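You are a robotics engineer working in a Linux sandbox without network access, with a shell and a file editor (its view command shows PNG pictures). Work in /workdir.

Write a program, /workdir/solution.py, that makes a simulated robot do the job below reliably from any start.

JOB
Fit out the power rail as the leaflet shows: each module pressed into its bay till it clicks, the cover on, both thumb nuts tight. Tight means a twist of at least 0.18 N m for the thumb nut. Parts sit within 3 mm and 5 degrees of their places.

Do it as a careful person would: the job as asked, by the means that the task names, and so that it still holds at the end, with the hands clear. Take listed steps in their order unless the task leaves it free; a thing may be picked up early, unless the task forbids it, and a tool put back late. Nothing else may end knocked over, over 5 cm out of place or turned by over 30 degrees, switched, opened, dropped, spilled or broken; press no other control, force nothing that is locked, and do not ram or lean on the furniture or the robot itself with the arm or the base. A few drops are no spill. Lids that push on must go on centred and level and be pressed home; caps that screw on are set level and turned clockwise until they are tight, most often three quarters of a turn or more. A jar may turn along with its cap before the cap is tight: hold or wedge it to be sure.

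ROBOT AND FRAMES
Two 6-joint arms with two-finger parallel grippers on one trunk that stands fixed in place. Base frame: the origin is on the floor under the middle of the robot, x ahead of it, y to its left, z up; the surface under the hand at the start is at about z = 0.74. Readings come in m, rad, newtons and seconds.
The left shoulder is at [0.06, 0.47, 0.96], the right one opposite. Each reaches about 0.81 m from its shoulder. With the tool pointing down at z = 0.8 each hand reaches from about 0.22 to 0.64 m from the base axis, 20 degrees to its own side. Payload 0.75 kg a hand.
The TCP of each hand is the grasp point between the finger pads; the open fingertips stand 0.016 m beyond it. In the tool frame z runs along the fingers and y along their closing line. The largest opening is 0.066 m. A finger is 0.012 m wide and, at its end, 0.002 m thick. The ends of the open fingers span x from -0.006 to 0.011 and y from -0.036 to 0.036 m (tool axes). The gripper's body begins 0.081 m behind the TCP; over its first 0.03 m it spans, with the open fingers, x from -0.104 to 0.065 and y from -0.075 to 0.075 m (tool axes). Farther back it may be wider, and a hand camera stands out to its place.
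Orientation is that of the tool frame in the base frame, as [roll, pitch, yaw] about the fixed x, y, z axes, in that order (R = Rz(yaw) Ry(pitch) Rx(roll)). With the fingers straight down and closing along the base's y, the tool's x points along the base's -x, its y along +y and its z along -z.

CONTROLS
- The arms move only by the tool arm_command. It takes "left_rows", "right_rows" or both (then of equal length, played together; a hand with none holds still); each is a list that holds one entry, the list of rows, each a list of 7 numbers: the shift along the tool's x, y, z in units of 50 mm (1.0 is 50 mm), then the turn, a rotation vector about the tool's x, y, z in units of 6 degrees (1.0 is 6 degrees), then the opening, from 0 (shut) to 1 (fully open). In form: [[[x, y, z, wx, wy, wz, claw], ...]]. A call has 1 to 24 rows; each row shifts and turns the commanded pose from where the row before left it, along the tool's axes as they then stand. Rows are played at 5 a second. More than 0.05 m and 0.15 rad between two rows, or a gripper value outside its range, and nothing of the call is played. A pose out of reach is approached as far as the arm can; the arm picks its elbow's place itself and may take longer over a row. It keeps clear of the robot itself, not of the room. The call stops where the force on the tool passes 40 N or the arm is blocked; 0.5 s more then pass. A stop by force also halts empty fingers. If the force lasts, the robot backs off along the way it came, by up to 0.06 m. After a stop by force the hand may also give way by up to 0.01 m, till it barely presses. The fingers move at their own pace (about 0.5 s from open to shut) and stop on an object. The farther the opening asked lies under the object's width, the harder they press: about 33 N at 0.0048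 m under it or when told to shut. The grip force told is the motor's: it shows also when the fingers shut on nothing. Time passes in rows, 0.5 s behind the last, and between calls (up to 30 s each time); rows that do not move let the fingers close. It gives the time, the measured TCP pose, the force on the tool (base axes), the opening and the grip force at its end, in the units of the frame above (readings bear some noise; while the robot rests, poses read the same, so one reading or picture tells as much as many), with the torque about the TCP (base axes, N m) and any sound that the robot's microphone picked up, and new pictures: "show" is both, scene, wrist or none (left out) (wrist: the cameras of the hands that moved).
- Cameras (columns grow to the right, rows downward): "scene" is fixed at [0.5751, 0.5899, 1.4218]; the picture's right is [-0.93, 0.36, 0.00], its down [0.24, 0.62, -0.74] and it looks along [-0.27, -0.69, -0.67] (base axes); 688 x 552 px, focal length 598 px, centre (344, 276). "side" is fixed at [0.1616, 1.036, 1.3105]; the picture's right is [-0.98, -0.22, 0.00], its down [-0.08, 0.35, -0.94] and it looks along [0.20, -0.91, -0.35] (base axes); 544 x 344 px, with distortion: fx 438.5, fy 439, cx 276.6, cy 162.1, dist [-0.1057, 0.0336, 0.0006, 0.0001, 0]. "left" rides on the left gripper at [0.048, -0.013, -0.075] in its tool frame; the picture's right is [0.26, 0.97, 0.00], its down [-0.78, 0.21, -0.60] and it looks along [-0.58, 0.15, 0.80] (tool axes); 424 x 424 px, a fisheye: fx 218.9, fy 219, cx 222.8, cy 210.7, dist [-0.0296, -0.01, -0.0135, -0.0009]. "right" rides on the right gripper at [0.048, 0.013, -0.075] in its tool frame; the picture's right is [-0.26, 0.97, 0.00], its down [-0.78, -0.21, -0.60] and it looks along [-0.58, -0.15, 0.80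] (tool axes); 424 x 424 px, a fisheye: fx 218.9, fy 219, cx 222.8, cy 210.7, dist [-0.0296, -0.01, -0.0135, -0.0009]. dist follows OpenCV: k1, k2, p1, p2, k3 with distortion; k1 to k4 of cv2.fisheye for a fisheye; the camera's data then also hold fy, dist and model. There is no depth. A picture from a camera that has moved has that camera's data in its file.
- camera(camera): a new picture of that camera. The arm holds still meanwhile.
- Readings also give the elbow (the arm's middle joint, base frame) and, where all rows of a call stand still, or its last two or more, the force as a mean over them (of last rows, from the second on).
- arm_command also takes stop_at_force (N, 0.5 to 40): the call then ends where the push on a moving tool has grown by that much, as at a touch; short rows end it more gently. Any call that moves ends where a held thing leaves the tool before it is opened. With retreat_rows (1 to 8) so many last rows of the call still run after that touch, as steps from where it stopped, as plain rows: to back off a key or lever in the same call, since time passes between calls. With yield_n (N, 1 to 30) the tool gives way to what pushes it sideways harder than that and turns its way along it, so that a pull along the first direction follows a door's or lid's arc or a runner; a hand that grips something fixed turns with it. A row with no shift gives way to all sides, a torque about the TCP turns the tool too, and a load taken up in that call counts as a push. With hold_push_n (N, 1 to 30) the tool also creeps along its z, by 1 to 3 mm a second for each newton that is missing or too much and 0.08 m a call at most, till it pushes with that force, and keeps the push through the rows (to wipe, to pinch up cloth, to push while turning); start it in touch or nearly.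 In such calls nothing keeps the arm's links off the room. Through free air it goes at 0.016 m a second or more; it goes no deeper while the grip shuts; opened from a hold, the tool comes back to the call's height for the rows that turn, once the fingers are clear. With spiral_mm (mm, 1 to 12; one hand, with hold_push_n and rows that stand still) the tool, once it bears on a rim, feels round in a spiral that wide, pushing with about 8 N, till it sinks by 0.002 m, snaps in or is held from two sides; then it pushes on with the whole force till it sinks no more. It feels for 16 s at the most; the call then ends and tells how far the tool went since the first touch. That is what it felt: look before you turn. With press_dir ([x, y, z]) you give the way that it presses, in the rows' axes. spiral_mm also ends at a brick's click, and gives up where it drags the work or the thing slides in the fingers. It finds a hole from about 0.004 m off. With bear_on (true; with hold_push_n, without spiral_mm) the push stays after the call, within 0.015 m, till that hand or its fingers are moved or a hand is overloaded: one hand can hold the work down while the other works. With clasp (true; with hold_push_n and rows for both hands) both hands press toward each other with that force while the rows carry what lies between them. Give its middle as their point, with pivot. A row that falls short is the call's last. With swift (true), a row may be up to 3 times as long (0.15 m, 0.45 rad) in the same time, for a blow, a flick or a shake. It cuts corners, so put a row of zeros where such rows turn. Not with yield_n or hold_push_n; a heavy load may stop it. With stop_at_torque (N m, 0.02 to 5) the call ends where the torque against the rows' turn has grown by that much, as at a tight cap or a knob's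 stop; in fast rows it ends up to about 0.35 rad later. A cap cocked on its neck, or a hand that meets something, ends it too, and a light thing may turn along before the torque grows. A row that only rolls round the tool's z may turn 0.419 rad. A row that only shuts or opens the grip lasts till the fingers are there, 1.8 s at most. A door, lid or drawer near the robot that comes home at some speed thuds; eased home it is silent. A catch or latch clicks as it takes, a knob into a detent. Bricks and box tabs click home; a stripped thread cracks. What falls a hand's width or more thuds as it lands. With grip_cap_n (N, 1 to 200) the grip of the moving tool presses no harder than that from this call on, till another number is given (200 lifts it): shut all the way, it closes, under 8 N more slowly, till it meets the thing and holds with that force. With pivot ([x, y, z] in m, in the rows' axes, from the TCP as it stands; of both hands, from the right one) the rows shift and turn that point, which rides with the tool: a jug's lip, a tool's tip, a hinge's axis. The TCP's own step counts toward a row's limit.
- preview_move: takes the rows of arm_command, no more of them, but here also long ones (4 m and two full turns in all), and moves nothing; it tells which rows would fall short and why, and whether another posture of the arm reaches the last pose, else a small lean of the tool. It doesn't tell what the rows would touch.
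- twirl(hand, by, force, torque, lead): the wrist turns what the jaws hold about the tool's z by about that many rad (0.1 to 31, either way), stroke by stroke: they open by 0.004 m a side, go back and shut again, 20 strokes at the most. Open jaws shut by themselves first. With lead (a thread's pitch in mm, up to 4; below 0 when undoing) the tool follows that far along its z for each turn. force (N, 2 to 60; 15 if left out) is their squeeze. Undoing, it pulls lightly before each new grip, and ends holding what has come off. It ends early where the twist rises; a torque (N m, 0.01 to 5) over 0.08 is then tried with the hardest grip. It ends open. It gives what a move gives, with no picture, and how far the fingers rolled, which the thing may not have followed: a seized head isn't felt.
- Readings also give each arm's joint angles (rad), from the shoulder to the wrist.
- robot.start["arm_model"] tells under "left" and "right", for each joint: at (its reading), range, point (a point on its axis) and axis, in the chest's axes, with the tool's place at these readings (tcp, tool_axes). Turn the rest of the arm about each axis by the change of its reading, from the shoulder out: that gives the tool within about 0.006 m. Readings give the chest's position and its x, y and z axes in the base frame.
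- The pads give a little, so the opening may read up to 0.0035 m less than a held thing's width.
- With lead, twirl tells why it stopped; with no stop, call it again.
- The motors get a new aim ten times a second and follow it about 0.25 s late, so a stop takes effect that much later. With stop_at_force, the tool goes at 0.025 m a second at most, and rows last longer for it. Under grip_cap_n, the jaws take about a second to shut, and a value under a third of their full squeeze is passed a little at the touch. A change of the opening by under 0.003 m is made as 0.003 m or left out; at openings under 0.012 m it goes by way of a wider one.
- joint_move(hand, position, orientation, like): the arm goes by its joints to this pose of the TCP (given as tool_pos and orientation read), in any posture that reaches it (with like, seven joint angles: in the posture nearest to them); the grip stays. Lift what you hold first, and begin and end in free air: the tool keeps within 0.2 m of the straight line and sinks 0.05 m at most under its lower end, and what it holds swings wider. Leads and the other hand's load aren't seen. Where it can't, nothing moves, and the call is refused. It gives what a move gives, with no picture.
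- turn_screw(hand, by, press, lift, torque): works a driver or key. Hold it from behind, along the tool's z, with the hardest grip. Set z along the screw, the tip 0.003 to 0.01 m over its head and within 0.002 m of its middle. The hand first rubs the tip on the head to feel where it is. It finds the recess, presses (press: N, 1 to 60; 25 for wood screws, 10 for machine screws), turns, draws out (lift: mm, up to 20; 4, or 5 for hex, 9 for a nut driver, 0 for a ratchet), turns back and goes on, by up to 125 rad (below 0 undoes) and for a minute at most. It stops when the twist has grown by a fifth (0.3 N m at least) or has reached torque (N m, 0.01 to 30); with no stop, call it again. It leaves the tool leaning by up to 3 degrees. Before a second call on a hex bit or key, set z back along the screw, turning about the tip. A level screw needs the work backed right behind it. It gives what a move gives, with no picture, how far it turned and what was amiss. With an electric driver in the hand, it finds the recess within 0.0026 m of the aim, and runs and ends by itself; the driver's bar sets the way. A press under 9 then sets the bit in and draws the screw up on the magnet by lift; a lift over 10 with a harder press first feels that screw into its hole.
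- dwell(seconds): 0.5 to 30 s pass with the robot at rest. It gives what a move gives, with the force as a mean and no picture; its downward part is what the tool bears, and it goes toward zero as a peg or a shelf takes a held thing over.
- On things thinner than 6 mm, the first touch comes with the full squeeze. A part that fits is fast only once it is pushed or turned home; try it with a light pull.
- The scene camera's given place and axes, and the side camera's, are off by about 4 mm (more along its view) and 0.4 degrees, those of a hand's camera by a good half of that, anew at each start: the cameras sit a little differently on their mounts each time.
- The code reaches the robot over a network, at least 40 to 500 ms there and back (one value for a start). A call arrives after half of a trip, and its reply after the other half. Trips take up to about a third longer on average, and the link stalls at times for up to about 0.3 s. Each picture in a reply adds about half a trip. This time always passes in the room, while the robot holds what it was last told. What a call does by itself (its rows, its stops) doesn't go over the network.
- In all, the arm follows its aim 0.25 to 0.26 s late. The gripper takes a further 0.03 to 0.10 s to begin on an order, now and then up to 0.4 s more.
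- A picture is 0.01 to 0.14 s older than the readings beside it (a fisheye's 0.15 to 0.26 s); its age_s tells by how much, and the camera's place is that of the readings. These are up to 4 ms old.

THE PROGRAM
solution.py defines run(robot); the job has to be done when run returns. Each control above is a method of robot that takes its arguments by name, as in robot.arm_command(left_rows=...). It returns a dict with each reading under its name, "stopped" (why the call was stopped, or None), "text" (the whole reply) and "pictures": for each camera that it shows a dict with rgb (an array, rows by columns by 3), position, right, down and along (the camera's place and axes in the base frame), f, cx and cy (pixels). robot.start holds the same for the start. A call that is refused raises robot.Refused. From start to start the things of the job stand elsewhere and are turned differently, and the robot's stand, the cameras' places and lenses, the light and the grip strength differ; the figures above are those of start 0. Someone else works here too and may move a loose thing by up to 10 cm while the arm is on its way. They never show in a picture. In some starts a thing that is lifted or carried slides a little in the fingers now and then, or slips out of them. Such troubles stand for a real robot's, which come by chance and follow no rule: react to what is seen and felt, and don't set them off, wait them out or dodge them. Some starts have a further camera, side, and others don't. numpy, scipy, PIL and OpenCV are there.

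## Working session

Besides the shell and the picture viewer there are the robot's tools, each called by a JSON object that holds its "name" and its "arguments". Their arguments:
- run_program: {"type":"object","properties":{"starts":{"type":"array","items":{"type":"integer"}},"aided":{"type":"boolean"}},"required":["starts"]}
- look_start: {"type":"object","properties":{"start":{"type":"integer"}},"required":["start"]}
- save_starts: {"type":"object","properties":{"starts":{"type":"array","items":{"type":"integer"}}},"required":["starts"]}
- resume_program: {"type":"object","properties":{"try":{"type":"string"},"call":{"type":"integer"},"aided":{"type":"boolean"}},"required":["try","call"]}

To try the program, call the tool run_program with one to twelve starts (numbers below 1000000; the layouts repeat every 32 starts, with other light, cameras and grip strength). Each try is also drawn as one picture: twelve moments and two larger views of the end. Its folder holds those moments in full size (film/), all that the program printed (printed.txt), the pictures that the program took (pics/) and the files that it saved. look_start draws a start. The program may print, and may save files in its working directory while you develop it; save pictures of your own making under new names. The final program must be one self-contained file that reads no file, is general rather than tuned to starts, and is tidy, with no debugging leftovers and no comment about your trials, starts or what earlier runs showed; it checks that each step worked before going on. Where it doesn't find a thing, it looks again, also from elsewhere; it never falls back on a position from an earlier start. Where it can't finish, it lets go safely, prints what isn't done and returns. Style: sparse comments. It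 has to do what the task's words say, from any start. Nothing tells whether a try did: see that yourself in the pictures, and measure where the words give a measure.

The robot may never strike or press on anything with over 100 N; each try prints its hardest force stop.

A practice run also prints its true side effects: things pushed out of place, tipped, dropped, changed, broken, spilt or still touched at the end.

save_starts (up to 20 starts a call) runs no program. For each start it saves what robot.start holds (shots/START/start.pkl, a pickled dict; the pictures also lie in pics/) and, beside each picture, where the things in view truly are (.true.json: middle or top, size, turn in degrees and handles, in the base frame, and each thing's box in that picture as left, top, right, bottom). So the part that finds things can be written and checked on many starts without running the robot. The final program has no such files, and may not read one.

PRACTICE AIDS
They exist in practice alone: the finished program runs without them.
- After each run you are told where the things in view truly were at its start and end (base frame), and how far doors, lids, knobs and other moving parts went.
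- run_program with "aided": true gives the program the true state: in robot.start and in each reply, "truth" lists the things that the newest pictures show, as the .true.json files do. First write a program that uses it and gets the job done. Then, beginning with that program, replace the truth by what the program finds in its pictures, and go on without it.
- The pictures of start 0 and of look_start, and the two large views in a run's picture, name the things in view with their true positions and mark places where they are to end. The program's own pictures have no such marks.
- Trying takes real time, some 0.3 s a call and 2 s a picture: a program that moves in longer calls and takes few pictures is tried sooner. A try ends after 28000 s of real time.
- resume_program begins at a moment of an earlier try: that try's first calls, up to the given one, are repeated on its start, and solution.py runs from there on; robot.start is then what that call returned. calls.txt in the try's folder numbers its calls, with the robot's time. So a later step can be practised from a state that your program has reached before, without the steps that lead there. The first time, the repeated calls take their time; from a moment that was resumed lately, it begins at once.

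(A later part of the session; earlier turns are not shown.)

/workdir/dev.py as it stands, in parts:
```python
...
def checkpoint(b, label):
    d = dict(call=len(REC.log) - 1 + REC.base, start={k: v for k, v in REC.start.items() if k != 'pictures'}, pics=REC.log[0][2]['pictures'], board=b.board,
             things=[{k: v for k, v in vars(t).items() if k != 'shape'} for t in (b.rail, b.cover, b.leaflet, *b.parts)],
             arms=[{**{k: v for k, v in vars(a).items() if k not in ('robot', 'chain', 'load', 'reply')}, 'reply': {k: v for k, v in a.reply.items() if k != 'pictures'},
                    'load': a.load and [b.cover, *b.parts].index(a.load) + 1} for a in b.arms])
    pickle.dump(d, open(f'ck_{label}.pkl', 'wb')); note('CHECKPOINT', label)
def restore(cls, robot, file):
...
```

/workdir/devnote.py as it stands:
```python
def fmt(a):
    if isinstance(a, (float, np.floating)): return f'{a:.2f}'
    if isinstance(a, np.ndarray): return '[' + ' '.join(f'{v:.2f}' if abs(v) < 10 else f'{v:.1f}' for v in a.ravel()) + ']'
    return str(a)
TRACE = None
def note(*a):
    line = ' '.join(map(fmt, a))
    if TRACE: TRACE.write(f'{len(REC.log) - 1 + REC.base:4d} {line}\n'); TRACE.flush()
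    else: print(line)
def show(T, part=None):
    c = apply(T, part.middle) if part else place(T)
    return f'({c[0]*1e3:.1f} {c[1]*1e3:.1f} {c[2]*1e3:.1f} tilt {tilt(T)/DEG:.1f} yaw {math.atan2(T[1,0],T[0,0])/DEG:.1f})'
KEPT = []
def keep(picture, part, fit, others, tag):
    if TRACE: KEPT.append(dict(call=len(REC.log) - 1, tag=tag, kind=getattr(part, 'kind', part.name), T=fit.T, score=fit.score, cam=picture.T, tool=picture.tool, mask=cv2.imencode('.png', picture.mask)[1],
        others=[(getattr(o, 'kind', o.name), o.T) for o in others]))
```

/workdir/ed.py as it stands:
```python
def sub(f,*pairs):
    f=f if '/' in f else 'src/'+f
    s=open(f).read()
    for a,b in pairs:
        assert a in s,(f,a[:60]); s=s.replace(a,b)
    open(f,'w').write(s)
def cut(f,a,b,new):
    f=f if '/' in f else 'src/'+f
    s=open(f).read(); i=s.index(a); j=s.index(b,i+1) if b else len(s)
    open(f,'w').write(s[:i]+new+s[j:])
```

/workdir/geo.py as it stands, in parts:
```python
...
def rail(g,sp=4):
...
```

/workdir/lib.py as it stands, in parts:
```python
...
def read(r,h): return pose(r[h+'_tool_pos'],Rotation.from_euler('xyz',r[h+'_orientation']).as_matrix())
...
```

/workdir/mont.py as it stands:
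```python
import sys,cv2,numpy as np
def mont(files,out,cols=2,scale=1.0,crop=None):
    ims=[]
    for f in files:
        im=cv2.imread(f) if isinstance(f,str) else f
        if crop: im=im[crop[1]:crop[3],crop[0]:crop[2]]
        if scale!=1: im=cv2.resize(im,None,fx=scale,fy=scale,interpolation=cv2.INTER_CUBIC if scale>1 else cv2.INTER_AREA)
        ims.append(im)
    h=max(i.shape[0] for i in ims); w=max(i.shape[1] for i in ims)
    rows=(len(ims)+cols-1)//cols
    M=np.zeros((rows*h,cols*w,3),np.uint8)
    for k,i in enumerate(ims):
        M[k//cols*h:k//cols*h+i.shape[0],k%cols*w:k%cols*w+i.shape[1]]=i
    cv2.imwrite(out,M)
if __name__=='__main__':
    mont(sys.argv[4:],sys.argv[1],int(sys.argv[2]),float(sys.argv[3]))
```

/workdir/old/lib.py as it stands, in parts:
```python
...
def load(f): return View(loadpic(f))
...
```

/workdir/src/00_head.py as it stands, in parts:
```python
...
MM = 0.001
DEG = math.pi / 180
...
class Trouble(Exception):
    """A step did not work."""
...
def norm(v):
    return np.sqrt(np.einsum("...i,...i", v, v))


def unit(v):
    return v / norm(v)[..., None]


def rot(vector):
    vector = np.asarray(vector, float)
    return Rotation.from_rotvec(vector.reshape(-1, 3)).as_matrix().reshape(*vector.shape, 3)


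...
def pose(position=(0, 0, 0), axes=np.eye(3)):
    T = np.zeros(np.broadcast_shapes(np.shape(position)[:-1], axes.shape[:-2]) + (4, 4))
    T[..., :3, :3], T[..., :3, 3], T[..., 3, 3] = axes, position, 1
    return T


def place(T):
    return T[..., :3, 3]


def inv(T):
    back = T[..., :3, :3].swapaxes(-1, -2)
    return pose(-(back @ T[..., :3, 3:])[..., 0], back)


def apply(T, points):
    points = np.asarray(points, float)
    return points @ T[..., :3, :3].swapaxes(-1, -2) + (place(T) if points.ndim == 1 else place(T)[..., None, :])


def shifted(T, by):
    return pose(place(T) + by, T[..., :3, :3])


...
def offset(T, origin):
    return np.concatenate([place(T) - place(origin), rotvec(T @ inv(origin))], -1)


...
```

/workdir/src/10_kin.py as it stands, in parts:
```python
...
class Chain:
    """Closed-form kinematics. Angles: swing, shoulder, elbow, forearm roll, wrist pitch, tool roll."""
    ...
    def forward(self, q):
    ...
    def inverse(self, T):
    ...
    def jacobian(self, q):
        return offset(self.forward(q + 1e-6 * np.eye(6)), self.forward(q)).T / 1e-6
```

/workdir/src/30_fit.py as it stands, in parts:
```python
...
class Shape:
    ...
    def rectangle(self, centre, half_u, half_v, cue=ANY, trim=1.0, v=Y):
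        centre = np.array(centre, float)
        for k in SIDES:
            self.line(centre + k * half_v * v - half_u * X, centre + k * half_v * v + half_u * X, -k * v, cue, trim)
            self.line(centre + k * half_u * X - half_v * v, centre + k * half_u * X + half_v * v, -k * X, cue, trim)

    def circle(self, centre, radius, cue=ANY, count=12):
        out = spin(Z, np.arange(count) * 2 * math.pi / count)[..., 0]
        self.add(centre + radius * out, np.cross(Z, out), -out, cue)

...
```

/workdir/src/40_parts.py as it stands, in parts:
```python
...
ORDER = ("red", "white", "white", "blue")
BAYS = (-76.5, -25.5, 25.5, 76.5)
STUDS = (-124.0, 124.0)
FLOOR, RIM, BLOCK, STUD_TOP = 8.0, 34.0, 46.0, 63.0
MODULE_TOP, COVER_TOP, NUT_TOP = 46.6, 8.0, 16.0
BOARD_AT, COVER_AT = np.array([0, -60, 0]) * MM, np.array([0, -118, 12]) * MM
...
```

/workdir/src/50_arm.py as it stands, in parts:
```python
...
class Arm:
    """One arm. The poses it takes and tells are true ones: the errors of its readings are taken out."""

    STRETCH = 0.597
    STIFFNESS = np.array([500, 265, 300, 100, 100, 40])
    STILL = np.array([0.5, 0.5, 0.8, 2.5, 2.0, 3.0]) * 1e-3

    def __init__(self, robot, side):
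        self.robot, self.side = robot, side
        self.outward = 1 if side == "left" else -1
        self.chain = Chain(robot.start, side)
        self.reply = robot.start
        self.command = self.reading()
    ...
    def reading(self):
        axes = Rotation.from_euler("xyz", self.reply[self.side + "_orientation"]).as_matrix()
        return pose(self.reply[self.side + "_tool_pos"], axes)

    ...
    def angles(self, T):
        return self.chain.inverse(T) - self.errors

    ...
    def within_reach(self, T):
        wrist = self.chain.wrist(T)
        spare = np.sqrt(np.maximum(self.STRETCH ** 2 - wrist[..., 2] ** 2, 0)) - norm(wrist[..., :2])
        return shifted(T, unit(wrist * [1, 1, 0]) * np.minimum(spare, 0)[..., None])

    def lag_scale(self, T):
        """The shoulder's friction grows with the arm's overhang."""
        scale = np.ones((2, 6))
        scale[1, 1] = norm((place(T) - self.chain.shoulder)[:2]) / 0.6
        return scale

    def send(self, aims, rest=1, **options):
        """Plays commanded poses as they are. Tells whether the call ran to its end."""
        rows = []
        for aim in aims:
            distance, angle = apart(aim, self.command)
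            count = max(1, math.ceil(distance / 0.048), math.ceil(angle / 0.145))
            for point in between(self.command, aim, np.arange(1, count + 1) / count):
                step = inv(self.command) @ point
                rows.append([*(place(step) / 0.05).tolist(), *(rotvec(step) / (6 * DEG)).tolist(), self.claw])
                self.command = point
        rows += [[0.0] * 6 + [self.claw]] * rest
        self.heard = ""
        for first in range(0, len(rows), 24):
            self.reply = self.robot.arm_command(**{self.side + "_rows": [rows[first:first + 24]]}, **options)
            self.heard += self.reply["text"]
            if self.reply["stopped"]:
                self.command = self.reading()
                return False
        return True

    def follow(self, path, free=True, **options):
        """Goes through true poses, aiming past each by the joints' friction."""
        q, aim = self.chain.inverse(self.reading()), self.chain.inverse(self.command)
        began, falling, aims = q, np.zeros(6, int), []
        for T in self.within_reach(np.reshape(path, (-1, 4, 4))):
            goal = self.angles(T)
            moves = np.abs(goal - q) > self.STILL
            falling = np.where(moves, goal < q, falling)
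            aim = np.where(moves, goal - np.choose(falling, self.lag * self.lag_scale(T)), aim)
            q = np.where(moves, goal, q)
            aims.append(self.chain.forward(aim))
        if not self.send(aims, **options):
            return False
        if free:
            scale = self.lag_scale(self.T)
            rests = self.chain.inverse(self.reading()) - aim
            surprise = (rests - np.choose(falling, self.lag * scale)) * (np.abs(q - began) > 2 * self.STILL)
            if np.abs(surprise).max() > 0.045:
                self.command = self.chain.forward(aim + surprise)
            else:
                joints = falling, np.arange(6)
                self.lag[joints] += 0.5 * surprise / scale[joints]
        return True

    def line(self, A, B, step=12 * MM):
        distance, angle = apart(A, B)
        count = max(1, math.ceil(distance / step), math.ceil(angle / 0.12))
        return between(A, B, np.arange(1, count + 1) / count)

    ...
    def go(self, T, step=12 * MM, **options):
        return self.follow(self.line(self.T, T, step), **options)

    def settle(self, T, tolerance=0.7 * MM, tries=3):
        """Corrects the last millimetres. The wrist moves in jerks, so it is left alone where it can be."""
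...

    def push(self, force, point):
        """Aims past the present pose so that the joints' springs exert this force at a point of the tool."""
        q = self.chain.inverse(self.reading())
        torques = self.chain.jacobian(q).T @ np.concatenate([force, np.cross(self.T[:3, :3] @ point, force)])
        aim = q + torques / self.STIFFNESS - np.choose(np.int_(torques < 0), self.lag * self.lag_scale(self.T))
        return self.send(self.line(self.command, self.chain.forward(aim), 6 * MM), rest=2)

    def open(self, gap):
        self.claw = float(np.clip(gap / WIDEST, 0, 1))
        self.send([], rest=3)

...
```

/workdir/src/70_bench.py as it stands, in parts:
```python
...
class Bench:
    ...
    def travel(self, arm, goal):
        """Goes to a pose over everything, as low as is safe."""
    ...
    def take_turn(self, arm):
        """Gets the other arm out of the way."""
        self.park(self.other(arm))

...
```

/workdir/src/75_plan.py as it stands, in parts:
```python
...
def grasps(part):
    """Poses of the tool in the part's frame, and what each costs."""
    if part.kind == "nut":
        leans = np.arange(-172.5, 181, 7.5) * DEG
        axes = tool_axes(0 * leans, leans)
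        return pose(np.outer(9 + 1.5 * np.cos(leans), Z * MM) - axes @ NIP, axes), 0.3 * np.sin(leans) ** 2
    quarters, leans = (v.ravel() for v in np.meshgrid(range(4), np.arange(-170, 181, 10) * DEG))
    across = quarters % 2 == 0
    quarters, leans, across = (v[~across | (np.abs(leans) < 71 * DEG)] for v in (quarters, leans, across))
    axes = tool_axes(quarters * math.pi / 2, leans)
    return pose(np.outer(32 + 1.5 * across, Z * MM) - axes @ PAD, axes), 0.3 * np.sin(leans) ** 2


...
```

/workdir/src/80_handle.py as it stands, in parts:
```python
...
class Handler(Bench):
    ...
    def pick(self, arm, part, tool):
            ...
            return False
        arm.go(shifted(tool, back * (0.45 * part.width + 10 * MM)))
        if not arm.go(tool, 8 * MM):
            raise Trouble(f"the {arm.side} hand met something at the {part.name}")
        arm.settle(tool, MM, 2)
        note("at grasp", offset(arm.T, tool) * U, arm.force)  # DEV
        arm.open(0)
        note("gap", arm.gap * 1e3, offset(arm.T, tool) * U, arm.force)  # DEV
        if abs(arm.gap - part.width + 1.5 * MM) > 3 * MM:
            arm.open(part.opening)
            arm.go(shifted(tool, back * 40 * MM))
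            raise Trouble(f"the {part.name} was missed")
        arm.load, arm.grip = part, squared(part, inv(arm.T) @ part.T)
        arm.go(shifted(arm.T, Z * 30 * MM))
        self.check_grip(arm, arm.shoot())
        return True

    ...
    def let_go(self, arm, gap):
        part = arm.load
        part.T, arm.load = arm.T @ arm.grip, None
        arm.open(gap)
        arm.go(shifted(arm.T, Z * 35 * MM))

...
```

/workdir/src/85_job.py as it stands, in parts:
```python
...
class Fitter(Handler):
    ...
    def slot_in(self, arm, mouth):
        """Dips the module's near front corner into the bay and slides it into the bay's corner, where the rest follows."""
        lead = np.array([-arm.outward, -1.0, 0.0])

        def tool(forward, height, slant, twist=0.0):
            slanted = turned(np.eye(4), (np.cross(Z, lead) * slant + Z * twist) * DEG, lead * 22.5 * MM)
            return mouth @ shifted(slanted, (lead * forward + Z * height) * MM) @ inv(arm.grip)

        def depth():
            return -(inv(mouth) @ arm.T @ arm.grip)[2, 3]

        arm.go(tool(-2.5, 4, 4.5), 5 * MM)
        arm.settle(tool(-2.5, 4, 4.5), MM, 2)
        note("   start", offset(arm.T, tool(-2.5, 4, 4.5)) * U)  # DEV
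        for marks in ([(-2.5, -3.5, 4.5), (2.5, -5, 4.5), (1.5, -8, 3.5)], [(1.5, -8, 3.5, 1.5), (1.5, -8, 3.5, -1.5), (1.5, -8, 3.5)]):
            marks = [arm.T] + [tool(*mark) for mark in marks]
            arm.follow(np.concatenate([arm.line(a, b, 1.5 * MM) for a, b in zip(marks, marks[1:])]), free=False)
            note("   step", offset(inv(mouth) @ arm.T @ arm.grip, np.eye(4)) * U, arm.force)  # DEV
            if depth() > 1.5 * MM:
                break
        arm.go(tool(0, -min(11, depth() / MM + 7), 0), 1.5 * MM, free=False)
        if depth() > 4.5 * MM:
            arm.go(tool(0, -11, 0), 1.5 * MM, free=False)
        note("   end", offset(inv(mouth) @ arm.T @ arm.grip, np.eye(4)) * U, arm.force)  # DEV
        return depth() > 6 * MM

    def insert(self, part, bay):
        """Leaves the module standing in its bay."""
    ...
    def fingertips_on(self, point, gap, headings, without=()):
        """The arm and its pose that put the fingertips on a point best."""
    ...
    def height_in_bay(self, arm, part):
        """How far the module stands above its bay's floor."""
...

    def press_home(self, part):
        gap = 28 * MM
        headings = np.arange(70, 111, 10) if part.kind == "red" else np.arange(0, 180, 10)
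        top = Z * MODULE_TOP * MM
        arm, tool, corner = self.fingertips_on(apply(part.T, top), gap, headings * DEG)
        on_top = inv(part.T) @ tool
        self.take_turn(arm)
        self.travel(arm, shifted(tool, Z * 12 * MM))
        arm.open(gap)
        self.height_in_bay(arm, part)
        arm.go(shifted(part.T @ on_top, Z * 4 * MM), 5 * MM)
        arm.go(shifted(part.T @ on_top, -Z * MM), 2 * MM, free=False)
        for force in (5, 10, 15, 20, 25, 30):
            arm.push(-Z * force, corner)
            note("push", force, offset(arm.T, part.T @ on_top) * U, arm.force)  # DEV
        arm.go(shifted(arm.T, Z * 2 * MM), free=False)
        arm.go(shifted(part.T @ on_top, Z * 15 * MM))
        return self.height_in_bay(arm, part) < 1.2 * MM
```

```bash
cd /workdir; ls runs; cat runs/011_start1/trace.txt | cut -c1-200 | tail -150; ls runs/011_start1; cat lib.py kv.py jl.py
```

```text
003_start1
004_start1
005_start6
006_start0
006_start4
006_start7
007_start0
007_start4
008_start4
009_start4
010_start4
011_start0
011_start1
  26 red module candidate [463.7 -285.2 773.0] 3 0.77 427 0.97 (470.7 -289.4 773.8 tilt 1.2 yaw 27.6)
  26    rib [0.46 0.42 0.26] 347.82 [-0.31 0.51 0.80]
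  26    rib [0.13 0.12 0.13] 269.70 [-0.11 0.67 0.74]
  26    rib [0.17 0.11 0.55] 266.79 [-0.07 0.30 0.95]
  26 blue module candidate [568.1 190.7 773.0] 3 0.75 366 1.17 (568.4 190.3 768.4 tilt 11.3 yaw 124.5)
  26    rib [0.79 0.21 0.31] 383.55 [0.42 0.70 0.57]
  26    rib [0.49 0.41 0.36] 510.94 [-0.18 0.89 0.42]
  26    rib [0.73 0.67 0.48] 409.37 [-0.27 0.89 0.37]
  26    rib [0.77 0.32 0.20] 602.42 [-0.57 0.72 0.40]
  26    rib [0.20 0.14 0.14] 311.75 [0.08 0.87 0.49]
  26    rib [0.50 0.20 0.25] 347.63 [0.52 0.50 0.70]
  26    rib [0.58 0.30 0.32] 300.62 [0.31 0.63 0.72]
  26 white module candidate [424.1 210.8 773.0] 3 0.75 416 0.53 (419.2 203.0 773.7 tilt 0.6 yaw 176.1)
  26    rib [0.07 0.14 0.16] 249.16 [0.24 0.57 0.79]
  26 white module candidate [351.7 -305.1 773.0] 3 0.73 345 0.49 (352.5 -304.5 774.2 tilt 1.5 yaw -164.6)
  26    rib [0.69 0.22 0.07] 308.83 [-0.12 0.43 0.90]
  26 thumb nut candidate [488.2 282.8 760.0] 3 0.81 251 0.93 (491.3 285.7 748.7 tilt 3.2 yaw -125.1)
  26 thumb nut candidate [488.2 282.8 760.0] 3 0.88 69 0.93 (491.1 285.5 748.9 tilt 2.3 yaw -146.4)
  26 CHECKPOINT survey
  29 sight red module 0.73 122 contrast 1.15 (470.3 -288.8 772.8 tilt 1.1 yaw -152.8) moved [-0.47 0.63 -1.02]
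  29    rib [0.14 0.09 0.20] 152.56 [-0.03 0.50 0.86]
  29    rib now 0.25 (470.3 -288.8 772.8 tilt 0.0 yaw -152.8)
  29 plan red module right 0.71 lean 50.00 closing [-1.00 0.00 0.00] rests 672
  32 sight red module 0.70 114 contrast 1.13 (469.9 -288.9 773.0 tilt 0.2 yaw -153.0) moved [-0.38 -0.06 0.19]
  32    rib [0.06 0.06 0.05] 114.34 [0.13 0.67 0.73]
  32    rib now 1.40 (469.9 -288.9 773.0 tilt 0.0 yaw -153.0)
  36 at grasp [-1.06 1.32 -0.42 0.07 -0.01 0.32] [3.30 4.10 -4.50]
  37 gap 43.70 [-0.76 0.92 -0.12 0.07 -0.01 0.32] [3.38 3.71 -0.84]
  39 grip 0.59 0.67 87 [-2.31 0.17 1.80 0.05 1.44 -0.00] [0.47 0.01 0.07 0.04 1.47 -0.04] gap 43.70
  39    rib [0.07 0.09 0.03] 89.71 [0.16 0.90 0.40]
  39 next 0.35 3.26
  41 grip 0.67 0.67 87 [0.35 -0.06 -0.48 -0.02 0.32 0.01] [0.05 -0.01 -0.04 0.00 0.08 0.00] gap 43.70
  41    rib [0.14 0.11 0.09] 89.19 [0.16 0.90 0.40]
  41 rail 0.77 422 [1.69 -0.29 0.73 0.09 -0.12 -0.27]
  44    start [0.15 0.66 0.51 0.15 -0.17 0.14]
  45    step [-0.02 -0.01 -0.27 3.84 3.64 -0.10] [-4.00 -6.90 2.80]
  46    step [0.38 0.39 3.38 4.00 3.90 -0.48] [2.90 4.90 -1.80]
  47    end [0.04 -0.02 -2.35 0.17 -0.04 -0.27] [-4.60 -9.80 2.20]
  50 grip 0.65 0.65 89 [-0.01 -0.00 -0.51 -0.03 -0.07 0.12] [0.00 -0.00 -0.02 -0.00 -0.03 0.00] gap 43.70
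  50    rib [0.18 0.19 0.15] 88.70 [0.16 0.90 0.40]
  50 rail 0.77 419 [-0.53 -0.38 0.14 0.08 0.13 0.28]
  53    start [-0.27 0.49 0.24 -0.07 0.07 0.33]
  54    step [-0.06 -0.60 -0.76 3.74 3.49 -0.16] [-4.80 -7.60 3.10]
  55    step [-0.10 -0.83 -0.45 3.68 4.02 0.18] [6.00 10.5 -4.10]
  57    end [-0.48 -0.42 -10.1 0.10 -0.23 0.20] [-0.40 0.20 5.40]
  59 CHECKPOINT in0
  59 fingertips left 0.43 70.00 20.00
  63 rail 0.78 464 [-0.90 1.51 0.52 0.01 0.45 0.42]
  63 in bay 0.68 96 [0.45 -0.00 16.4 1.78 1.07 -0.10]
  66 push 5 [-1.67 0.86 -1.52 0.59 0.37 0.44] [-2.16 3.33 5.09]
  67 push 10 [-3.23 3.22 -6.37 1.11 0.86 0.93] [1.75 -1.66 8.98]
  68 push 15 [-4.10 4.56 -7.42 1.50 1.21 1.26] [1.89 -2.26 15.6]
  69 push 20 [-4.53 5.24 -7.23 1.35 1.40 2.21] [3.51 -3.27 18.3]
  70 push 25 [-4.85 5.85 -8.27 1.25 1.45 3.16] [12.3 -12.4 25.1]
  71 push 30 [-5.15 6.14 -8.77 1.01 1.59 3.93] [9.80 -8.28 28.0]
  74 rail 0.78 442 [-0.09 0.01 0.10 0.01 0.49 0.05]
  74 in bay 0.68 96 [-0.19 -0.12 8.42 2.02 0.01 0.11]
  76 sight white module 0.71 122 contrast 0.52 (421.8 204.7 773.6 tilt 0.7 yaw -3.7) moved [2.53 1.76 -0.10]
  76    rib [0.83 0.15 0.23] 149.01 [-0.07 0.49 0.87]
  76    rib now 1.20 (421.8 204.7 773.6 tilt 0.0 yaw -3.7)
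  76 plan white module left 0.18 lean 50.00 closing [-0.00 -1.00 0.00] rests 820
  79 sight white module 0.78 124 contrast 0.44 (421.6 205.7 773.7 tilt 0.8 yaw -3.1) moved [-0.19 0.99 0.15]
  79    rib now 1.20 (421.6 205.7 773.7 tilt 0.0 yaw -3.1)
  82 at grasp [0.02 -0.31 0.09 0.19 -0.19 -0.10] [0.80 -0.50 1.10]
  83 gap 43.70 [-0.07 -0.40 0.09 0.33 -0.22 -0.21] [0.05 0.12 2.84]
  85 grip 0.67 0.68 85 [0.59 0.00 0.01 -0.16 0.59 -0.17] [0.04 -0.00 0.02 -0.01 0.09 0.01] gap 43.70
  85 next 0.00 3.12
  89 grip 0.64 0.69 92 [-6.73 0.02 5.58 0.16 0.24 0.12] [-0.23 0.02 0.37 0.00 0.02 0.01] gap 43.70
  89 rail 0.79 249 [3.69 0.37 1.14 -0.20 -0.12 0.28]
  92    start [1.09 -0.89 0.87 -0.28 -0.33 -0.05]
  93    step [-0.53 -0.96 -4.02 3.20 -3.72 -0.05] [-4.00 1.60 2.40]
  95    end [0.01 -0.81 -10.2 -0.10 0.20 -0.42] [7.80 -6.00 -3.30]
  97 CHECKPOINT in1
  97 fingertips left 0.27 40.00 30.00
 101 rail 0.70 229 [-3.09 0.60 -1.29 -0.06 0.07 -0.40]
 101 in bay 0.69 97 [0.41 0.13 15.2 -0.51 -0.14 -0.29]
 104 push 5 [-1.20 1.65 -3.34 -0.20 0.44 0.21] [-0.34 -0.02 6.22]
 105 push 10 [-1.89 2.81 -5.41 -0.09 0.76 0.10] [4.80 -5.67 12.4]
 106 push 15 [-2.15 2.99 -5.45 -0.16 0.81 -0.34] [5.30 -3.94 17.7]
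 107 push 20 [-2.27 3.17 -5.55 -0.01 0.79 -0.52] [8.80 -10.5 21.3]
 108 push 25 [-2.59 2.96 -5.46 0.22 0.63 -0.96] [13.1 -13.8 28.2]
 109 push 30 [-2.78 3.06 -5.55 0.27 0.53 -1.25] [10.8 -10.9 30.3]
 112 rail 0.70 250 [-0.41 0.15 0.41 -0.05 0.09 0.02]
 112 in bay 0.77 99 [0.04 -0.52 10.4 1.66 -2.06 0.05]
 115 sight white module 0.71 122 contrast 0.75 (353.1 -301.7 772.1 tilt 1.3 yaw 14.8) moved [0.59 2.87 -2.10]
 115    rib [0.21 0.15 0.17] 152.16 [-0.05 0.49 0.87]
 115    rib now 0.37 (353.1 -301.7 772.1 tilt 0.0 yaw 14.8)
 115 plan white module right 0.04 lean 20.00 closing [0.00 1.00 0.00] rests 892
 118 sight white module 0.77 122 contrast 0.33 (352.0 -302.8 773.5 tilt 2.4 yaw 15.4) moved [-1.11 -1.09 1.42]
 118    rib now 0.37 (352.0 -302.8 773.5 tilt 0.0 yaw 15.4)
 122 at grasp [-0.99 0.68 -0.66 0.36 0.03 0.35] [3.30 1.80 -2.80]
 123 gap 43.70 [-0.70 0.58 0.24 0.41 0.04 0.22] [3.02 1.90 -0.45]
 125 grip 0.74 0.74 67 [0.10 0.19 -0.09 0.12 0.09 0.10] [0.21 -0.01 0.06 0.01 0.28 -0.02] gap 43.70
 125 next 0.00 3.04
 128 grip 0.74 0.73 67 [0.31 -0.04 -0.61 0.01 0.03 0.05] [-0.89 0.03 -0.47 0.04 -1.31 -0.11] gap 43.70
 128 rail 0.80 174 [-1.60 -0.58 -1.15 0.28 -0.10 0.03]
 130    start [-0.75 0.63 -0.03 0.22 -0.15 0.27]
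 131    step [1.42 1.57 -2.50 4.04 3.84 -0.12] [-4.60 -3.50 1.80]
 133    end [1.29 1.66 -8.92 0.20 -0.16 -0.02] [-5.50 -6.50 4.30]
 135 CHECKPOINT in2
 135 fingertips right 0.07 130.00 15.00
 138 rail 0.67 306 [1.20 -1.48 -0.05 0.07 -0.03 0.09]
 138 in bay 0.70 97 [-0.21 0.36 16.6 -0.53 1.38 -0.02]
 141 push 5 [-2.63 -0.77 -3.78 -0.20 0.29 0.12] [0.59 0.08 5.69]
 142 push 10 [-3.63 -2.16 -6.68 -0.29 0.59 0.20] [6.08 6.48 13.4]
 143 push 15 [-3.73 -2.35 -6.79 -0.06 0.48 0.35] [5.89 5.88 18.0]
 144 push 20 [-3.63 -2.25 -7.09 -0.11 0.37 0.44] [11.5 11.6 22.2]
 145 push 25 [-4.33 -2.65 -8.39 -0.28 0.22 0.61] [12.2 10.5 24.5]
 146   TEXT heard: snap
 146 push 30 [-8.02 -5.32 -15.9 -1.11 0.95 0.62] [7.79 6.60 25.0]
 149 rail 0.64 311 [0.03 -0.11 0.37 0.08 -0.08 -0.04]
 149 in bay 0.76 91 [0.23 -0.28 1.60 0.95 0.85 -0.15]
 152 sight blue module 0.66 118 contrast 1.10 (569.9 191.9 768.9 tilt 12.0 yaw 124.4) moved [1.58 1.66 0.53]
 152    rib [0.84 0.10 0.26] 145.80 [0.02 0.65 0.76]
 152    rib now 2.40 (569.9 191.9 768.9 tilt 12.0 yaw 124.4)
 152 plan blue module left 3.43 lean 20.00 closing [0.00 1.00 0.00] rests 920
 155 sight blue module 0.74 130 contrast 1.17 (572.5 191.8 771.6 tilt 9.9 yaw 125.8) moved [2.57 -0.12 2.65]
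 155    rib now 2.40 (572.5 191.8 771.6 tilt 9.9 yaw 125.8)
 159 at grasp [-1.11 -0.60 -1.38 -0.16 -0.08 0.13] [8.60 -4.10 -2.00]
 160 gap 43.70 [-0.83 -0.20 -0.58 -0.10 -0.17 0.11] [5.35 -2.51 -0.68]
 162 grip 0.63 0.67 66 [-0.39 0.19 0.12 0.22 -0.42 -0.14] [-0.55 0.00 -0.39 -0.01 -1.09 -0.04] gap 43.70
 162 next inf 3.31
 166 put down (379.1 142.9 773.4 tilt 0.3 yaw -90.1) [2.05 -0.70 2.73 -0.12 -0.71 -0.20] [1.40 -0.80 8.10]
 168 plan blue module right 0.31 lean 50.00 closing [-0.00 -1.00 0.00] rests 920
 172 sight blue module 0.80 98 contrast 1.11 (381.2 140.8 774.2 tilt 0.2 yaw -92.4) moved [2.15 -2.07 0.85]
 172    rib now 2.40 (381.2 140.8 774.2 tilt 0.0 yaw -92.4)
 174 at grasp [0.40 0.36 0.01 -0.17 -0.35 0.11] [-5.10 -7.10 3.10]
 175 gap 46.50 [0.20 0.86 0.10 -0.17 -0.32 0.15] [-4.38 -6.18 2.69]
 177 Traceback (most recent call last):
  File "solution.py", line 1516, in run
    try: _run(REC)
         ~~~~^^^^^
  File "solution.py", line 1467, in run
    b.insert(part, bay)
    ~~~~~~~~^^^^^^^^^^^
  File "solution.py", line 1396, in insert
    arm, _ = self.fetch(part, self.rail.T @ mouth)
             ~~~~~~~~~~^^^^^^^^^^^^^^^^^^^^^^^^^^^
  File "solution.py", line 1337, in fetch
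    if self.pick(arm, part, tool):
       ~~~~~~~~~^^^^^^^^^^^^^^^^^
  File "solution.py", line 1297, in pick
    raise Trouble(f"the {part.name} was missed")
<run_path>.Trouble: the blue module was missed

calls.txt
ck_in0.pkl
ck_in1.pkl
ck_in2.pkl
ck_survey.pkl
film
film.png
kept.pkl
log.pkl
pics
printed.txt
solution.py
trace.txt
import glob,json,pickle,sys,time,os
for _f in sorted(glob.glob('/workdir/src/*.py')): exec(compile(open(_f).read(),_f,'exec'))
from mont import mont
np.set_printoptions(precision=2,suppress=True,linewidth=200)
U=np.array([1e3]*3+[1/DEG]*3)
exec(open('/workdir/devnote.py').read())
def loadpic(f):
    d=json.load(open(f.replace('.png','.json'))); d['rgb']=cv2.imread(f)[:,:,::-1].copy(); return d
def logpics(run):
    return [e for e in pickle.load(open(run+'/log.pkl','rb')) if e['tag'].startswith('pic')]
def read(r,h): return pose(r[h+'_tool_pos'],Rotation.from_euler('xyz',r[h+'_orientation']).as_matrix())
class O:
    def __init__(s,shape,T): s.shape,s.T=shape,T
def draw(p,items,scale=2,crop=None,others=(),gamma=1,mask=True):
    im=cv2.resize(np.uint8(255*(p.rgb[:,:,::-1].clip(0,255)/255)**gamma),None,fx=scale,fy=scale,interpolation=cv2.INTER_CUBIC)
    if mask: cv2.drawContours(im,cv2.findContours(cv2.resize(p.mask,None,fx=scale,fy=scale,interpolation=0),cv2.RETR_LIST,cv2.CHAIN_APPROX_SIMPLE)[0],-1,(0,160,255),1)
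    for sh,T in items:
        e=p.visible(sh,T,[O(*o) for o in items if o[1] is not T]+list(others))
        if not len(e): continue
        at,n=p.trace(e,T); off,st=p.steps(at,n,e[:,3],2)
        for a,o,s in zip(at,off,st):
            c=(0,255,0) if abs(o)<0.7 and s>0.3 else (255,0,255)
            cv2.circle(im,tuple(np.round(((a+0.5)*scale-0.5)*16).astype(int)),16,c,-1,cv2.LINE_AA,4)
    if crop is not None:
        u,v,r=crop; im=cv2.getRectSubPix(im,(int(2*r*scale),)*2,(float(u*scale),float(v*scale)))
    return im
def bundle(build,g,free,obs,reaches=(5,4,3,3,2,2,2,1.5,1.5),slack=[.02]*3+[.1]*3):
    """obs: [picture,T,key,others]; build(g,key) -> shape with the same number of points"""
    g=dict(g); n=len(free)
    for reach in reaches:
        blocks=[]; cache={}
        for p,T,key,others in obs:
            if key not in cache: cache[key]=build(g,key),[build({**g,k:g[k]+0.02},key) for k in free]
            sh,shs=cache[key]
            eye=apply(inv(T),place(p.T)); al=sh.outline(eye); e=p.visible(sh,T,others)
            ix=[int(np.argmin(np.abs(al-r).sum((1,2)))) for r in e]
            J,off,tr=p.equations(e,T,reach)
            def dd(s):
                o=s.outline(eye)
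                return (((o[ix][:,0]-e[:,0])@T[:3,:3].T)*J[:,:3]).sum(1)/0.02 if len(o)==len(al) else np.zeros(len(e))
            blocks.append((J,np.stack([dd(s) for s in shs],1),off,tr))
        dg=np.zeros(n); dp=[np.zeros(6) for _ in obs]
        for it in range(4):
            A=np.eye(n)/4; b=np.zeros(n); keep=[]; res=[]
            for (J,Jg,off,tr),d in zip(blocks,dp):
                miss=off-J@d-Jg@dg; w=tr/(1+(miss/(0.4*reach))**2)**2; res.append(miss[tr>.5])
                Hpp=np.linalg.inv((J.T*w)@J+np.diag(1/np.square(slack))); Hpg=(J.T*w)@Jg; bp=(J.T*w)@off
                A+=(Jg.T*w)@Jg-Hpg.T@Hpp@Hpg; b+=(Jg.T*w)@off-Hpg.T@Hpp@bp; keep.append((Hpp,Hpg,bp))
            dg=np.linalg.solve(A,b); dp=[H@(bp-Hg@dg) for H,Hg,bp in keep]
        for k,d in zip(free,dg): g[k]+=d
        for o,d in zip(obs,dp): o[1]=nudged(o[1],d)
    sd=np.sqrt(np.diag(np.linalg.inv(A)))*.4
    print('median miss',np.median(np.abs(np.concatenate(res))))
    print(', '.join(f'{k}={g[k]:.2f}({s:.2f})' for k,s in zip(free,sd)))
    return g
class End(BaseException): pass
class Replay:
    class Refused(Exception): pass
    def __init__(s,run,verbose=False):
        s.log=pickle.load(open(f'/workdir/runs/{run}/log.pkl','rb')); s.i=0; s.start=s.fat(s.log[0][2])
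    @staticmethod
    def fat(r):
        r=dict(r); r['pictures']={k:{**p,'rgb':cv2.imdecode(p['rgb'],1)} for k,p in r['pictures'].items()}; return r
    def __getattr__(s,name):
        if name.startswith('__'): raise AttributeError(name)
        def call(**kw):
            if name=='camera':
                while s.i+1<len(s.log) and s.log[s.i+1][0]!='camera': s.i+=1
            if s.i+1>=len(s.log): raise End()
            if s.log[s.i+1][0]!=name: return s.fat([e for e in s.log[:s.i+1] if e[0]!='camera'][-1][2])
            s.i+=1; return s.fat(s.log[s.i][2])
        return call
def truth(start):
    th={}
    for f in glob.glob(f'/workdir/shots/{start%32}/pics/*.true.json'):
        for t in json.load(open(f))['things']: th[(t['name'],tuple(t['centre']))]=t
    return list(th.values())
"""kv.py run [first last] : draws kept fits"""
from lib import *
def kept(run):
    log=pickle.load(open(f'runs/{run}/log.pkl','rb')); out=[]
    for k in pickle.load(open(f'runs/{run}/kept.pkl','rb')):
        i=k['call']
        while log[i][0]!='camera': i-=1
        shot=list(log[i][2]['pictures'].values())[0]; p=Picture({**shot,'rgb':cv2.imdecode(shot['rgb'],1)})
        p.T,p.tool,p.mask=k['cam'],k['tool'],cv2.imdecode(k['mask'],0); k['pic']=p; k['i']=i; out.append(k)
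    return out
SH={**MODULES,'nut':NUT,'rail':RAIL,'cover':COVER,'leaflet':LEAFLET}
if __name__=='__main__':
    run=sys.argv[1]; lo,hi=(int(sys.argv[2]),int(sys.argv[3])) if len(sys.argv)>3 else (0,9999)
    by={}
    for k in kept(run):
        if lo<=k['i']<=hi: by.setdefault(k['i'],[]).append(k)
    ims=[]; sc=float(sys.argv[4]) if len(sys.argv)>4 else 1
    for i,ks in by.items():
        im=draw(ks[0]['pic'],[(SH[k['kind']],k['T']) for k in ks],sc,others=[O(SH[n],T) for n,T in ks[-1]['others'] if n in SH and n not in [k['kind'] for k in ks]],mask=False)[:int(330*sc)]
        cv2.putText(im,f"{i} "+' '.join(f"{k['tag']} {k['score']:.2f}" for k in ks),(2,im.shape[0]-6),0,.5,(255,255,255),1); ims.append(im)
    mont(ims,'v/a.png',min(len(ims),int(4/sc)))
"""jl.py run side first last [ck]: commanded and measured joints"""
from lib import *
run,side,lo,hi=sys.argv[1],sys.argv[2],int(sys.argv[3]),int(sys.argv[4])
log=pickle.load(open(f'runs/{run}/log.pkl','rb')); ch=Chain(log[0][2],side); cmd=read(log[0][2],side)
if len(sys.argv)>5: cmd=pickle.load(open('runs/'+sys.argv[5],'rb'))['arms'][side=='right']['command']
q0=c0=0
for i,(n,kw,r) in enumerate(log):
    if side+'_rows' in kw:
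        for row in kw[side+'_rows'][0]: cmd=cmd@pose(np.array(row[:3])*.05,rot(np.array(row[3:6])*6*DEG))
        T=read(r,side); q,c=ch.inverse(T)*1e3,ch.inverse(cmd)*1e3
        f=lambda v:' '.join(f'{x:5.1f}' for x in v)
        if lo<=i<=hi: print(f'{i:3d} {len(kw[side+"_rows"][0]):2d} dcmd',f(c-c0),'| dq',f(q-q0),'| err',f(q-c),'| F',f(r.get(side+'_mean force',r[side+'_contact_force'])))
        q0,c0=q,c
        if r['stopped']: cmd=T
print(q0.round())
```

View /workdir/start0/pics/000_scene.png

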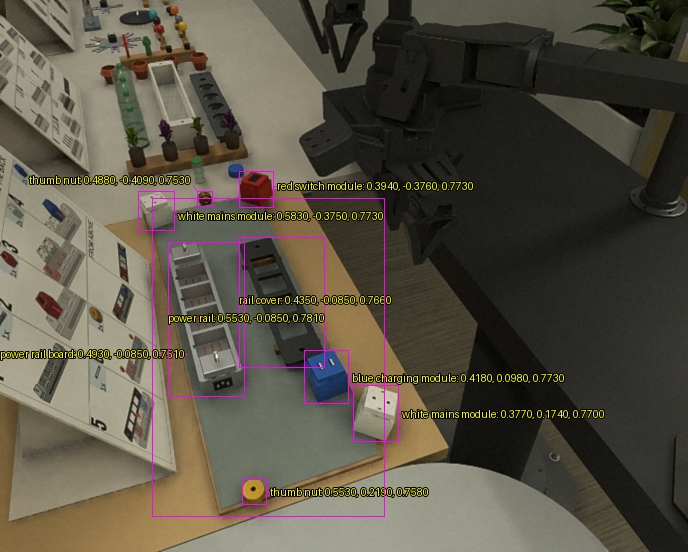

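```bash
cd /workdir; cat > an6.py <<'E'
from lib import *
import sys
rows=[]
for run,ck in (('011_start1',None),('011_start0',None),('007_start4',None),('007_start0',None)):
  log=pickle.load(open(f'runs/{run}/log.pkl','rb'))
  for side in ('left','right'):
    ch=Chain(log[0][2],side); cmd=read(log[0][2],side); q0=ch.inverse(cmd)
    for i,(n,kw,r) in enumerate(log):
        if side+'_rows' in kw:
            for row in kw[side+'_rows'][0]: cmd=cmd@pose(np.array(row[:3])*.05,rot(np.array(row[3:6])*6*DEG))
            T=read(r,side); q,c=ch.inverse(T),ch.inverse(cmd)
            if r['stopped']: cmd=T; continue
            w=np.concatenate([r[side+'_contact_force'],r[side+'_torque']])
            tau=ch.jacobian(q).T@w
            rows.append((run,side,i,q,q-c,tau,q-q0,w,T)); q0=q
pickle.dump(rows,open('rows.pkl','wb'))
im=np.full((800,1200,3),255,np.uint8)
for j in range(6):
    e=np.array([r[4][j] for r in rows])*1e3; t=np.array([r[5][j] for r in rows])
    x0,y0=(j%3)*400,(j//3)*400
    ex,tx=np.abs(e).max()*1.05,np.abs(t).max()*1.05
    cv2.line(im,(x0,y0+200),(x0+400,y0+200),(200,200,200)); cv2.line(im,(x0+200,y0),(x0+200,y0+400),(200,200,200)); cv2.rectangle(im,(x0,y0),(x0+400,y0+400),(0,0,0))
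    for r,a,b in zip(rows,e,t):
        d=r[6][j]; col=(0,0,255) if d>0.002 else (255,0,0) if d<-0.002 else (0,160,0)
        cv2.circle(im,(int(x0+200+a/ex*200),int(y0+200-b/tx*200)),2,col,-1)
    cv2.putText(im,f'j{j} err +-{ex:.0f} mrad tau +-{tx:.2f}',(x0+4,y0+16),0,.5,(0,0,0))
cv2.imwrite('v/a.png',im)
print(log[5][2]['text'])
E
python3 an6.py
```

```text
clock: 4.9
left_tool_pos: [0.3603, 0.1696, 0.991]
left_orientation: [-3.133, 0.527, -3.135]
left_contact_force: [4.0, -5.3, 0.6]
left_torque: [0.14, 0.09, 0.13]
left_finger_gap: 0.0659
left_grip_force: 0.1
left_joint angles: [0.983, 0.051, 0.0, 1.834, -0.515, 1.004, 1.211]
left_elbow: [0.1011, 0.4081, 1.2571]
right_tool_pos: [0.3129, -0.1674, 1.1047]
right_orientation: [-3.135, -0.005, -3.14]
right_contact_force: [-1.2, -0.9, 0.2]
right_torque: [0.03, 0.05, 0.02]
right_finger_gap: 0.0659
right_grip_force: 0.1
right_joint angles: [0.874, 0.143, 0.0, 1.241, 0.0, 1.768, 0.873]
right_elbow: [0.1251, -0.3919, 1.248]
left joints allow a turn about the tool's z of: [4.189, -1.745]
chest position: [0.0, -0.0001, 0.96]
chest axes: [[1.0, 0.0, 0.0], [0.0, 1.0, 0.0], [0.0, 0.0, 1.0]]
```

View /workdir/v/a.png

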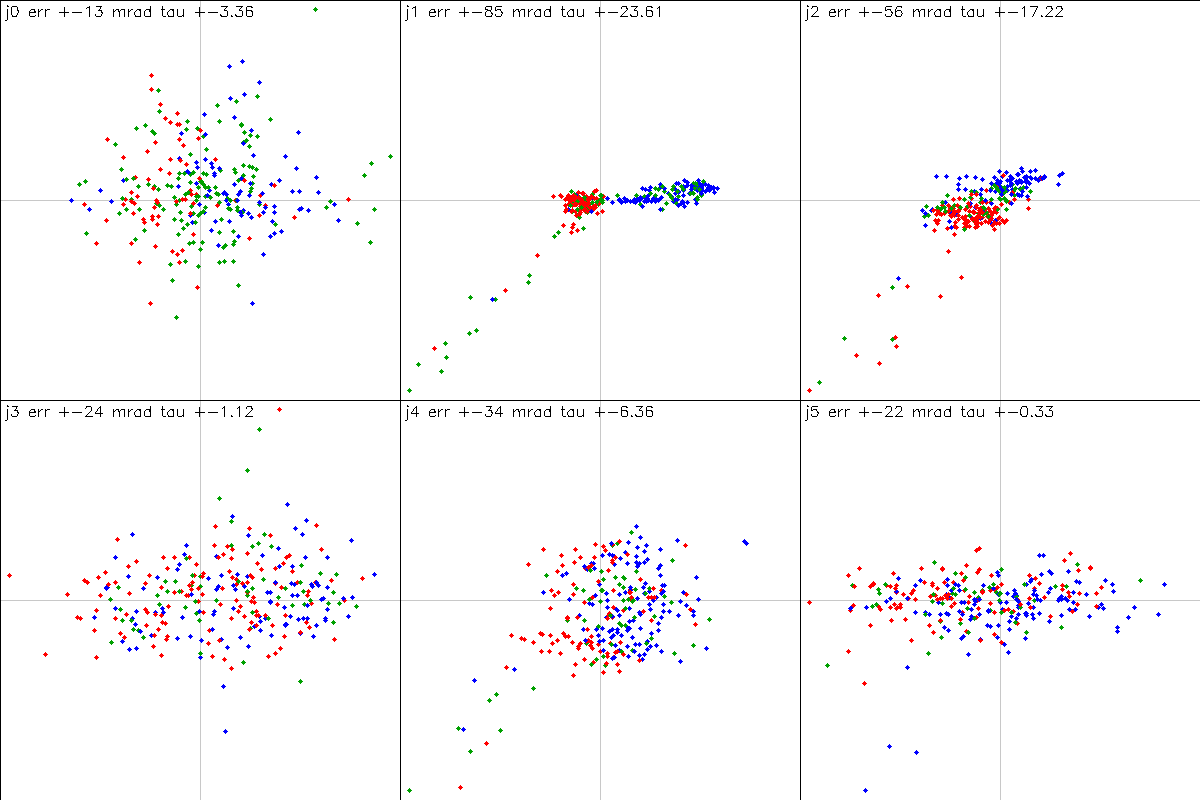

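```bash
cd /workdir; cat > t.py <<'E'
from ed import *
sub('50_arm.py',("STIFFNESS = np.array([500, 265, 300, 100, 100, 40])","STIFFNESS = np.array([500, 295, 450, 200, 190, 100])"),
("""        q, aim = self.chain.inverse(self.reading()), self.chain.inverse(self.command)
        began, falling, aims = q, np.zeros(6, int), []
""","""        q, lag = self.chain.inverse(self.reading()), self.lag * self.lag_scale(self.T)
        aim = np.clip(self.chain.inverse(self.command), q - lag.max(0), q - lag.min(0))
        began, falling, aims = q, np.zeros(6, int), []
"""))
cut('50_arm.py','    def push(self','    def open(self','''    def bear(self, path, force, point, **options):
        """Goes through poses in touch with something, aiming past them so that the joints' springs
        exert a force at a point of the tool. The shoulder keeps bearing down throughout."""
        path, force = np.broadcast_arrays(np.reshape(path, (-1, 4, 4)), np.reshape(force, (-1, 1, 3))[..., [0, 1, 2, 2]])
        q, falling, aims = self.chain.inverse(self.reading()), None, []
        for T, load in zip(self.within_reach(path), force[:, 0, :3]):
            goal = self.angles(T)
            torques = self.chain.jacobian(goal).T @ np.concatenate([load, np.cross(T[:3, :3] @ point, load)])
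            moves = np.abs(goal - q) > 2 * self.STILL
            falling = np.where(moves, goal < q, torques < 0 if falling is None else falling) & (np.arange(6) != 1)
            q = np.where(moves, goal, q)
            aims.append(self.chain.forward(goal + torques / self.STIFFNESS - np.choose(falling, self.lag * self.lag_scale(T))))
        return self.send(aims, **options)

''')
cut('85_job.py','    def press_home(self',None,'''    def press_home(self, part):
        gap = 28 * MM if part.kind == "red" else 0.0
        headings = np.arange(70, 111, 10) if part.kind == "red" else np.arange(0, 180, 10)
        top = Z * MODULE_TOP * MM
        arm, tool, corner = self.fingertips_on(apply(part.T, top), gap, headings * DEG)
        on_top = inv(part.T) @ tool
        self.take_turn(arm)
        self.travel(arm, shifted(tool, Z * 12 * MM))
        arm.open(max(gap, 28 * MM))
        height = self.height_in_bay(arm, part)
        arm.open(gap)
        above, latch = (shifted(part.T @ on_top, Z * z) for z in (4 * MM, min(LATCH * MM - height, 0)))
        arm.go(above, 5 * MM)
        arm.settle(above, MM, 2)
        arm.go(latch, 2 * MM, free=False)
        note("at latch", offset(arm.T, latch) * U, arm.force)  # DEV
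        outward = unit((place(latch) - arm.chain.shoulder) * [1, 1, 0])
        for force, sway in ((5, 0), (10, 0), (15, 0), (20, 0), (24, 0), (28, 0), (32, 0), (32, 5), (32, -5), (35, 0)):
            arm.bear(latch, sway * outward - force * Z, corner, rest=2)
            note("push", force, sway, offset(arm.T, latch) * U, arm.force, arm.force @ outward, (arm.chain.inverse(arm.reading()) * 1e3) % 100)  # DEV
            if "snap" in arm.heard:
                break
        arm.go(shifted(arm.T, Z * 15 * MM), 5 * MM, free=False)
        arm.open(28 * MM)
        return self.height_in_bay(arm, part) < 3 * MM
''')
sub('40_parts.py',("FLOOR, RIM, BLOCK, STUD_TOP = 8.0, 34.0, 46.0, 63.0","FLOOR, RIM, BLOCK, STUD_TOP = 8.0, 34.0, 46.0, 63.0\nLATCH = 9.5"))
sub('75_plan.py',("32 + 1.5 * across","32 + 3.5 * across"))
sub('80_handle.py',("""            raise Trouble(f"the {part.name} was missed")""","            return False"),("abs(arm.gap - part.width + 1.5 * MM) > 3 * MM","abs(arm.gap - part.width + 1.5 * MM) > 2 * MM"))
sub('85_job.py',("""            arm.follow(np.concatenate([arm.line(a, b, 1.5 * MM) for a, b in zip(marks, marks[1:])]), free=False)
""","""            path = np.concatenate([arm.line(a, b, 1.5 * MM) for a, b in zip(marks, marks[1:])])
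            arm.bear(path, np.outer(np.minimum(np.arange(len(path)) / 2, 3), -Z), centre)
"""),
("""        arm.go(tool(0, -min(11, depth() / MM + 7), 0), 1.5 * MM, free=False)
        if depth() > 4.5 * MM:
            arm.go(tool(0, -11, 0), 1.5 * MM, free=False)
""","""        arm.bear(arm.line(arm.T, tool(0, -min(9, depth() / MM + 5), 0), 1.5 * MM), -4 * Z, centre)
        note("   level", offset(inv(mouth) @ arm.T @ arm.grip, np.eye(4)) * U, arm.force)  # DEV
        if 2.5 * MM < depth() < 8 * MM:
            arm.bear(arm.line(arm.T, tool(0, -9, 0), 1.5 * MM), -7 * Z, centre)
"""),
("        lead = np.array([-arm.outward, -1.0, 0.0])\n","        lead, centre = np.array([-arm.outward, -1.0, 0.0]), place(arm.grip)\n"),
("return depth() > 6 * MM","return depth() > 5 * MM"))
sub('80_handle.py',("""        part.T, arm.load = arm.T @ arm.grip, None
""","""        part.T, arm.load = arm.T @ arm.grip, None
        arm.follow(arm.T, free=False, rest=0)
"""))
E
python3 t.py; cat > exp/m4.py <<'E'
def run(robot):
    b = restore(Fitter, robot, '011_start1/ck_in0.pkl')
    print(b.press_home(b.parts[0]))
    for k, bay in list(enumerate(BAYS))[1:]:
        part = min((p for p in b.parts if p.kind == ORDER[k] and p.seat is None), key=lambda p: norm(p.centre - apply(b.rail.T, X * bay * MM)))
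        b.insert(part, bay)
        checkpoint(b, f'in{k}')
        print(part.name, b.press_home(part))
    checkpoint(b, 'modules')
E
python3 - <<'E'
import re
s=open('/workdir/src/50_arm.py').read()
a=s.index("        path, force = np.broadcast_arrays(np.reshape(path"); b=s.index("            goal = self.angles(T)\n            torques")
s=s[:a]+"""        path = self.within_reach(np.reshape(path, (-1, 4, 4)))
        q, falling, aims = self.chain.inverse(self.reading()), None, []
        for T, load in zip(path, np.broadcast_to(force, (len(path), 3))):
"""+s[b:]
open('/workdir/src/50_arm.py','w').write(s)
E
./build.sh exp/m4.py
```

```text
1537 solution.py
```

{"name": "resume_program", "arguments": {"try": "011_start1", "call": 59}}

```text
start 1: the program ran to its end; ended at 264 s after 82 calls; force stops 0; side effects: none; picture: runs/012_start1/film.png
truly, at the start (base frame, m): rail cover middle [0.385, -0.035, 0.766], turned -90.0 degrees; red switch module middle [0.471, -0.288, 0.773], turned -153.0 degrees; white mains module middle [0.418, 0.206, 0.773], turned -3.0 degrees; white mains module middle [0.352, -0.301, 0.773], turned 16.0 degrees; blue charging module middle [0.566, 0.192, 0.769], turned 125.0 degrees; thumb nut middle [0.49, 0.288, 0.748], turned -165.0 degrees; thumb nut middle [0.591, -0.292, 0.748], turned 111.0 degrees; power rail board middle [0.443, -0.035, 0.751], turned -90.0 degrees; power rail middle [0.503, -0.035, 0.781], turned -90.0 degrees
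truly, at the end (base frame, m): rail cover middle [0.385, -0.035, 0.766], turned -90.0 degrees; red switch module middle [0.502, 0.042, 0.782], turned -90.0 degrees; white mains module middle [0.502, -0.009, 0.783], turned -90.0 degrees; white mains module middle [0.503, -0.064, 0.8], turned -90.0 degrees; blue charging module middle [0.566, 0.192, 0.769], turned 125.0 degrees; thumb nut middle [0.49, 0.288, 0.748], turned -165.0 degrees; thumb nut middle [0.591, -0.292, 0.748], turned 111.0 degrees; power rail middle [0.502, -0.035, 0.781], turned -90.0 degrees; power rail board middle [0.443, -0.035, 0.751], turned -90.0 degrees; power rail leaflet middle [0.724, -0.005, 0.873], turned -89.0 degrees; gauge cap middle [0.433, -0.442, 0.766], turned 90.0 degrees; filler cap middle [0.358, -0.442, 0.748], turned 90.0 degrees; teal t-shirt middle [0.449, 0.76, 0.742], its own corners (two of the hem, then the upper outer ends) [[0.189, 0.578, 0.742], [0.189, 0.942, 0.743], [0.576, 1.035, 0.743], [0.576, 0.486, 0.743]], the middle of its top edge [0.673, 0.76, 0.742], 100% lying open
True
white module True
Traceback (most recent call last):
  File "solution.py", line 1534, in run
    try: _run(REC)
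         ~~~~^^^^^
  File "solution.py", line 1487, in run
    print(part.name, b.press_home(part))
                     ~~~~~~~~~~~~^^^^^^
  File "solution.py", line 1464, in press_home
    height = self.height_in_bay(arm, part)
  File "solution.py", line 1450, in height_in_bay
    raise Trouble(f"the {part.name} is not in its bay")
<run_path>.Trouble: the white module is not in its bay

calls 82 pictures 13 real 182 in calls 175 cpu 8 clock 263.8
```

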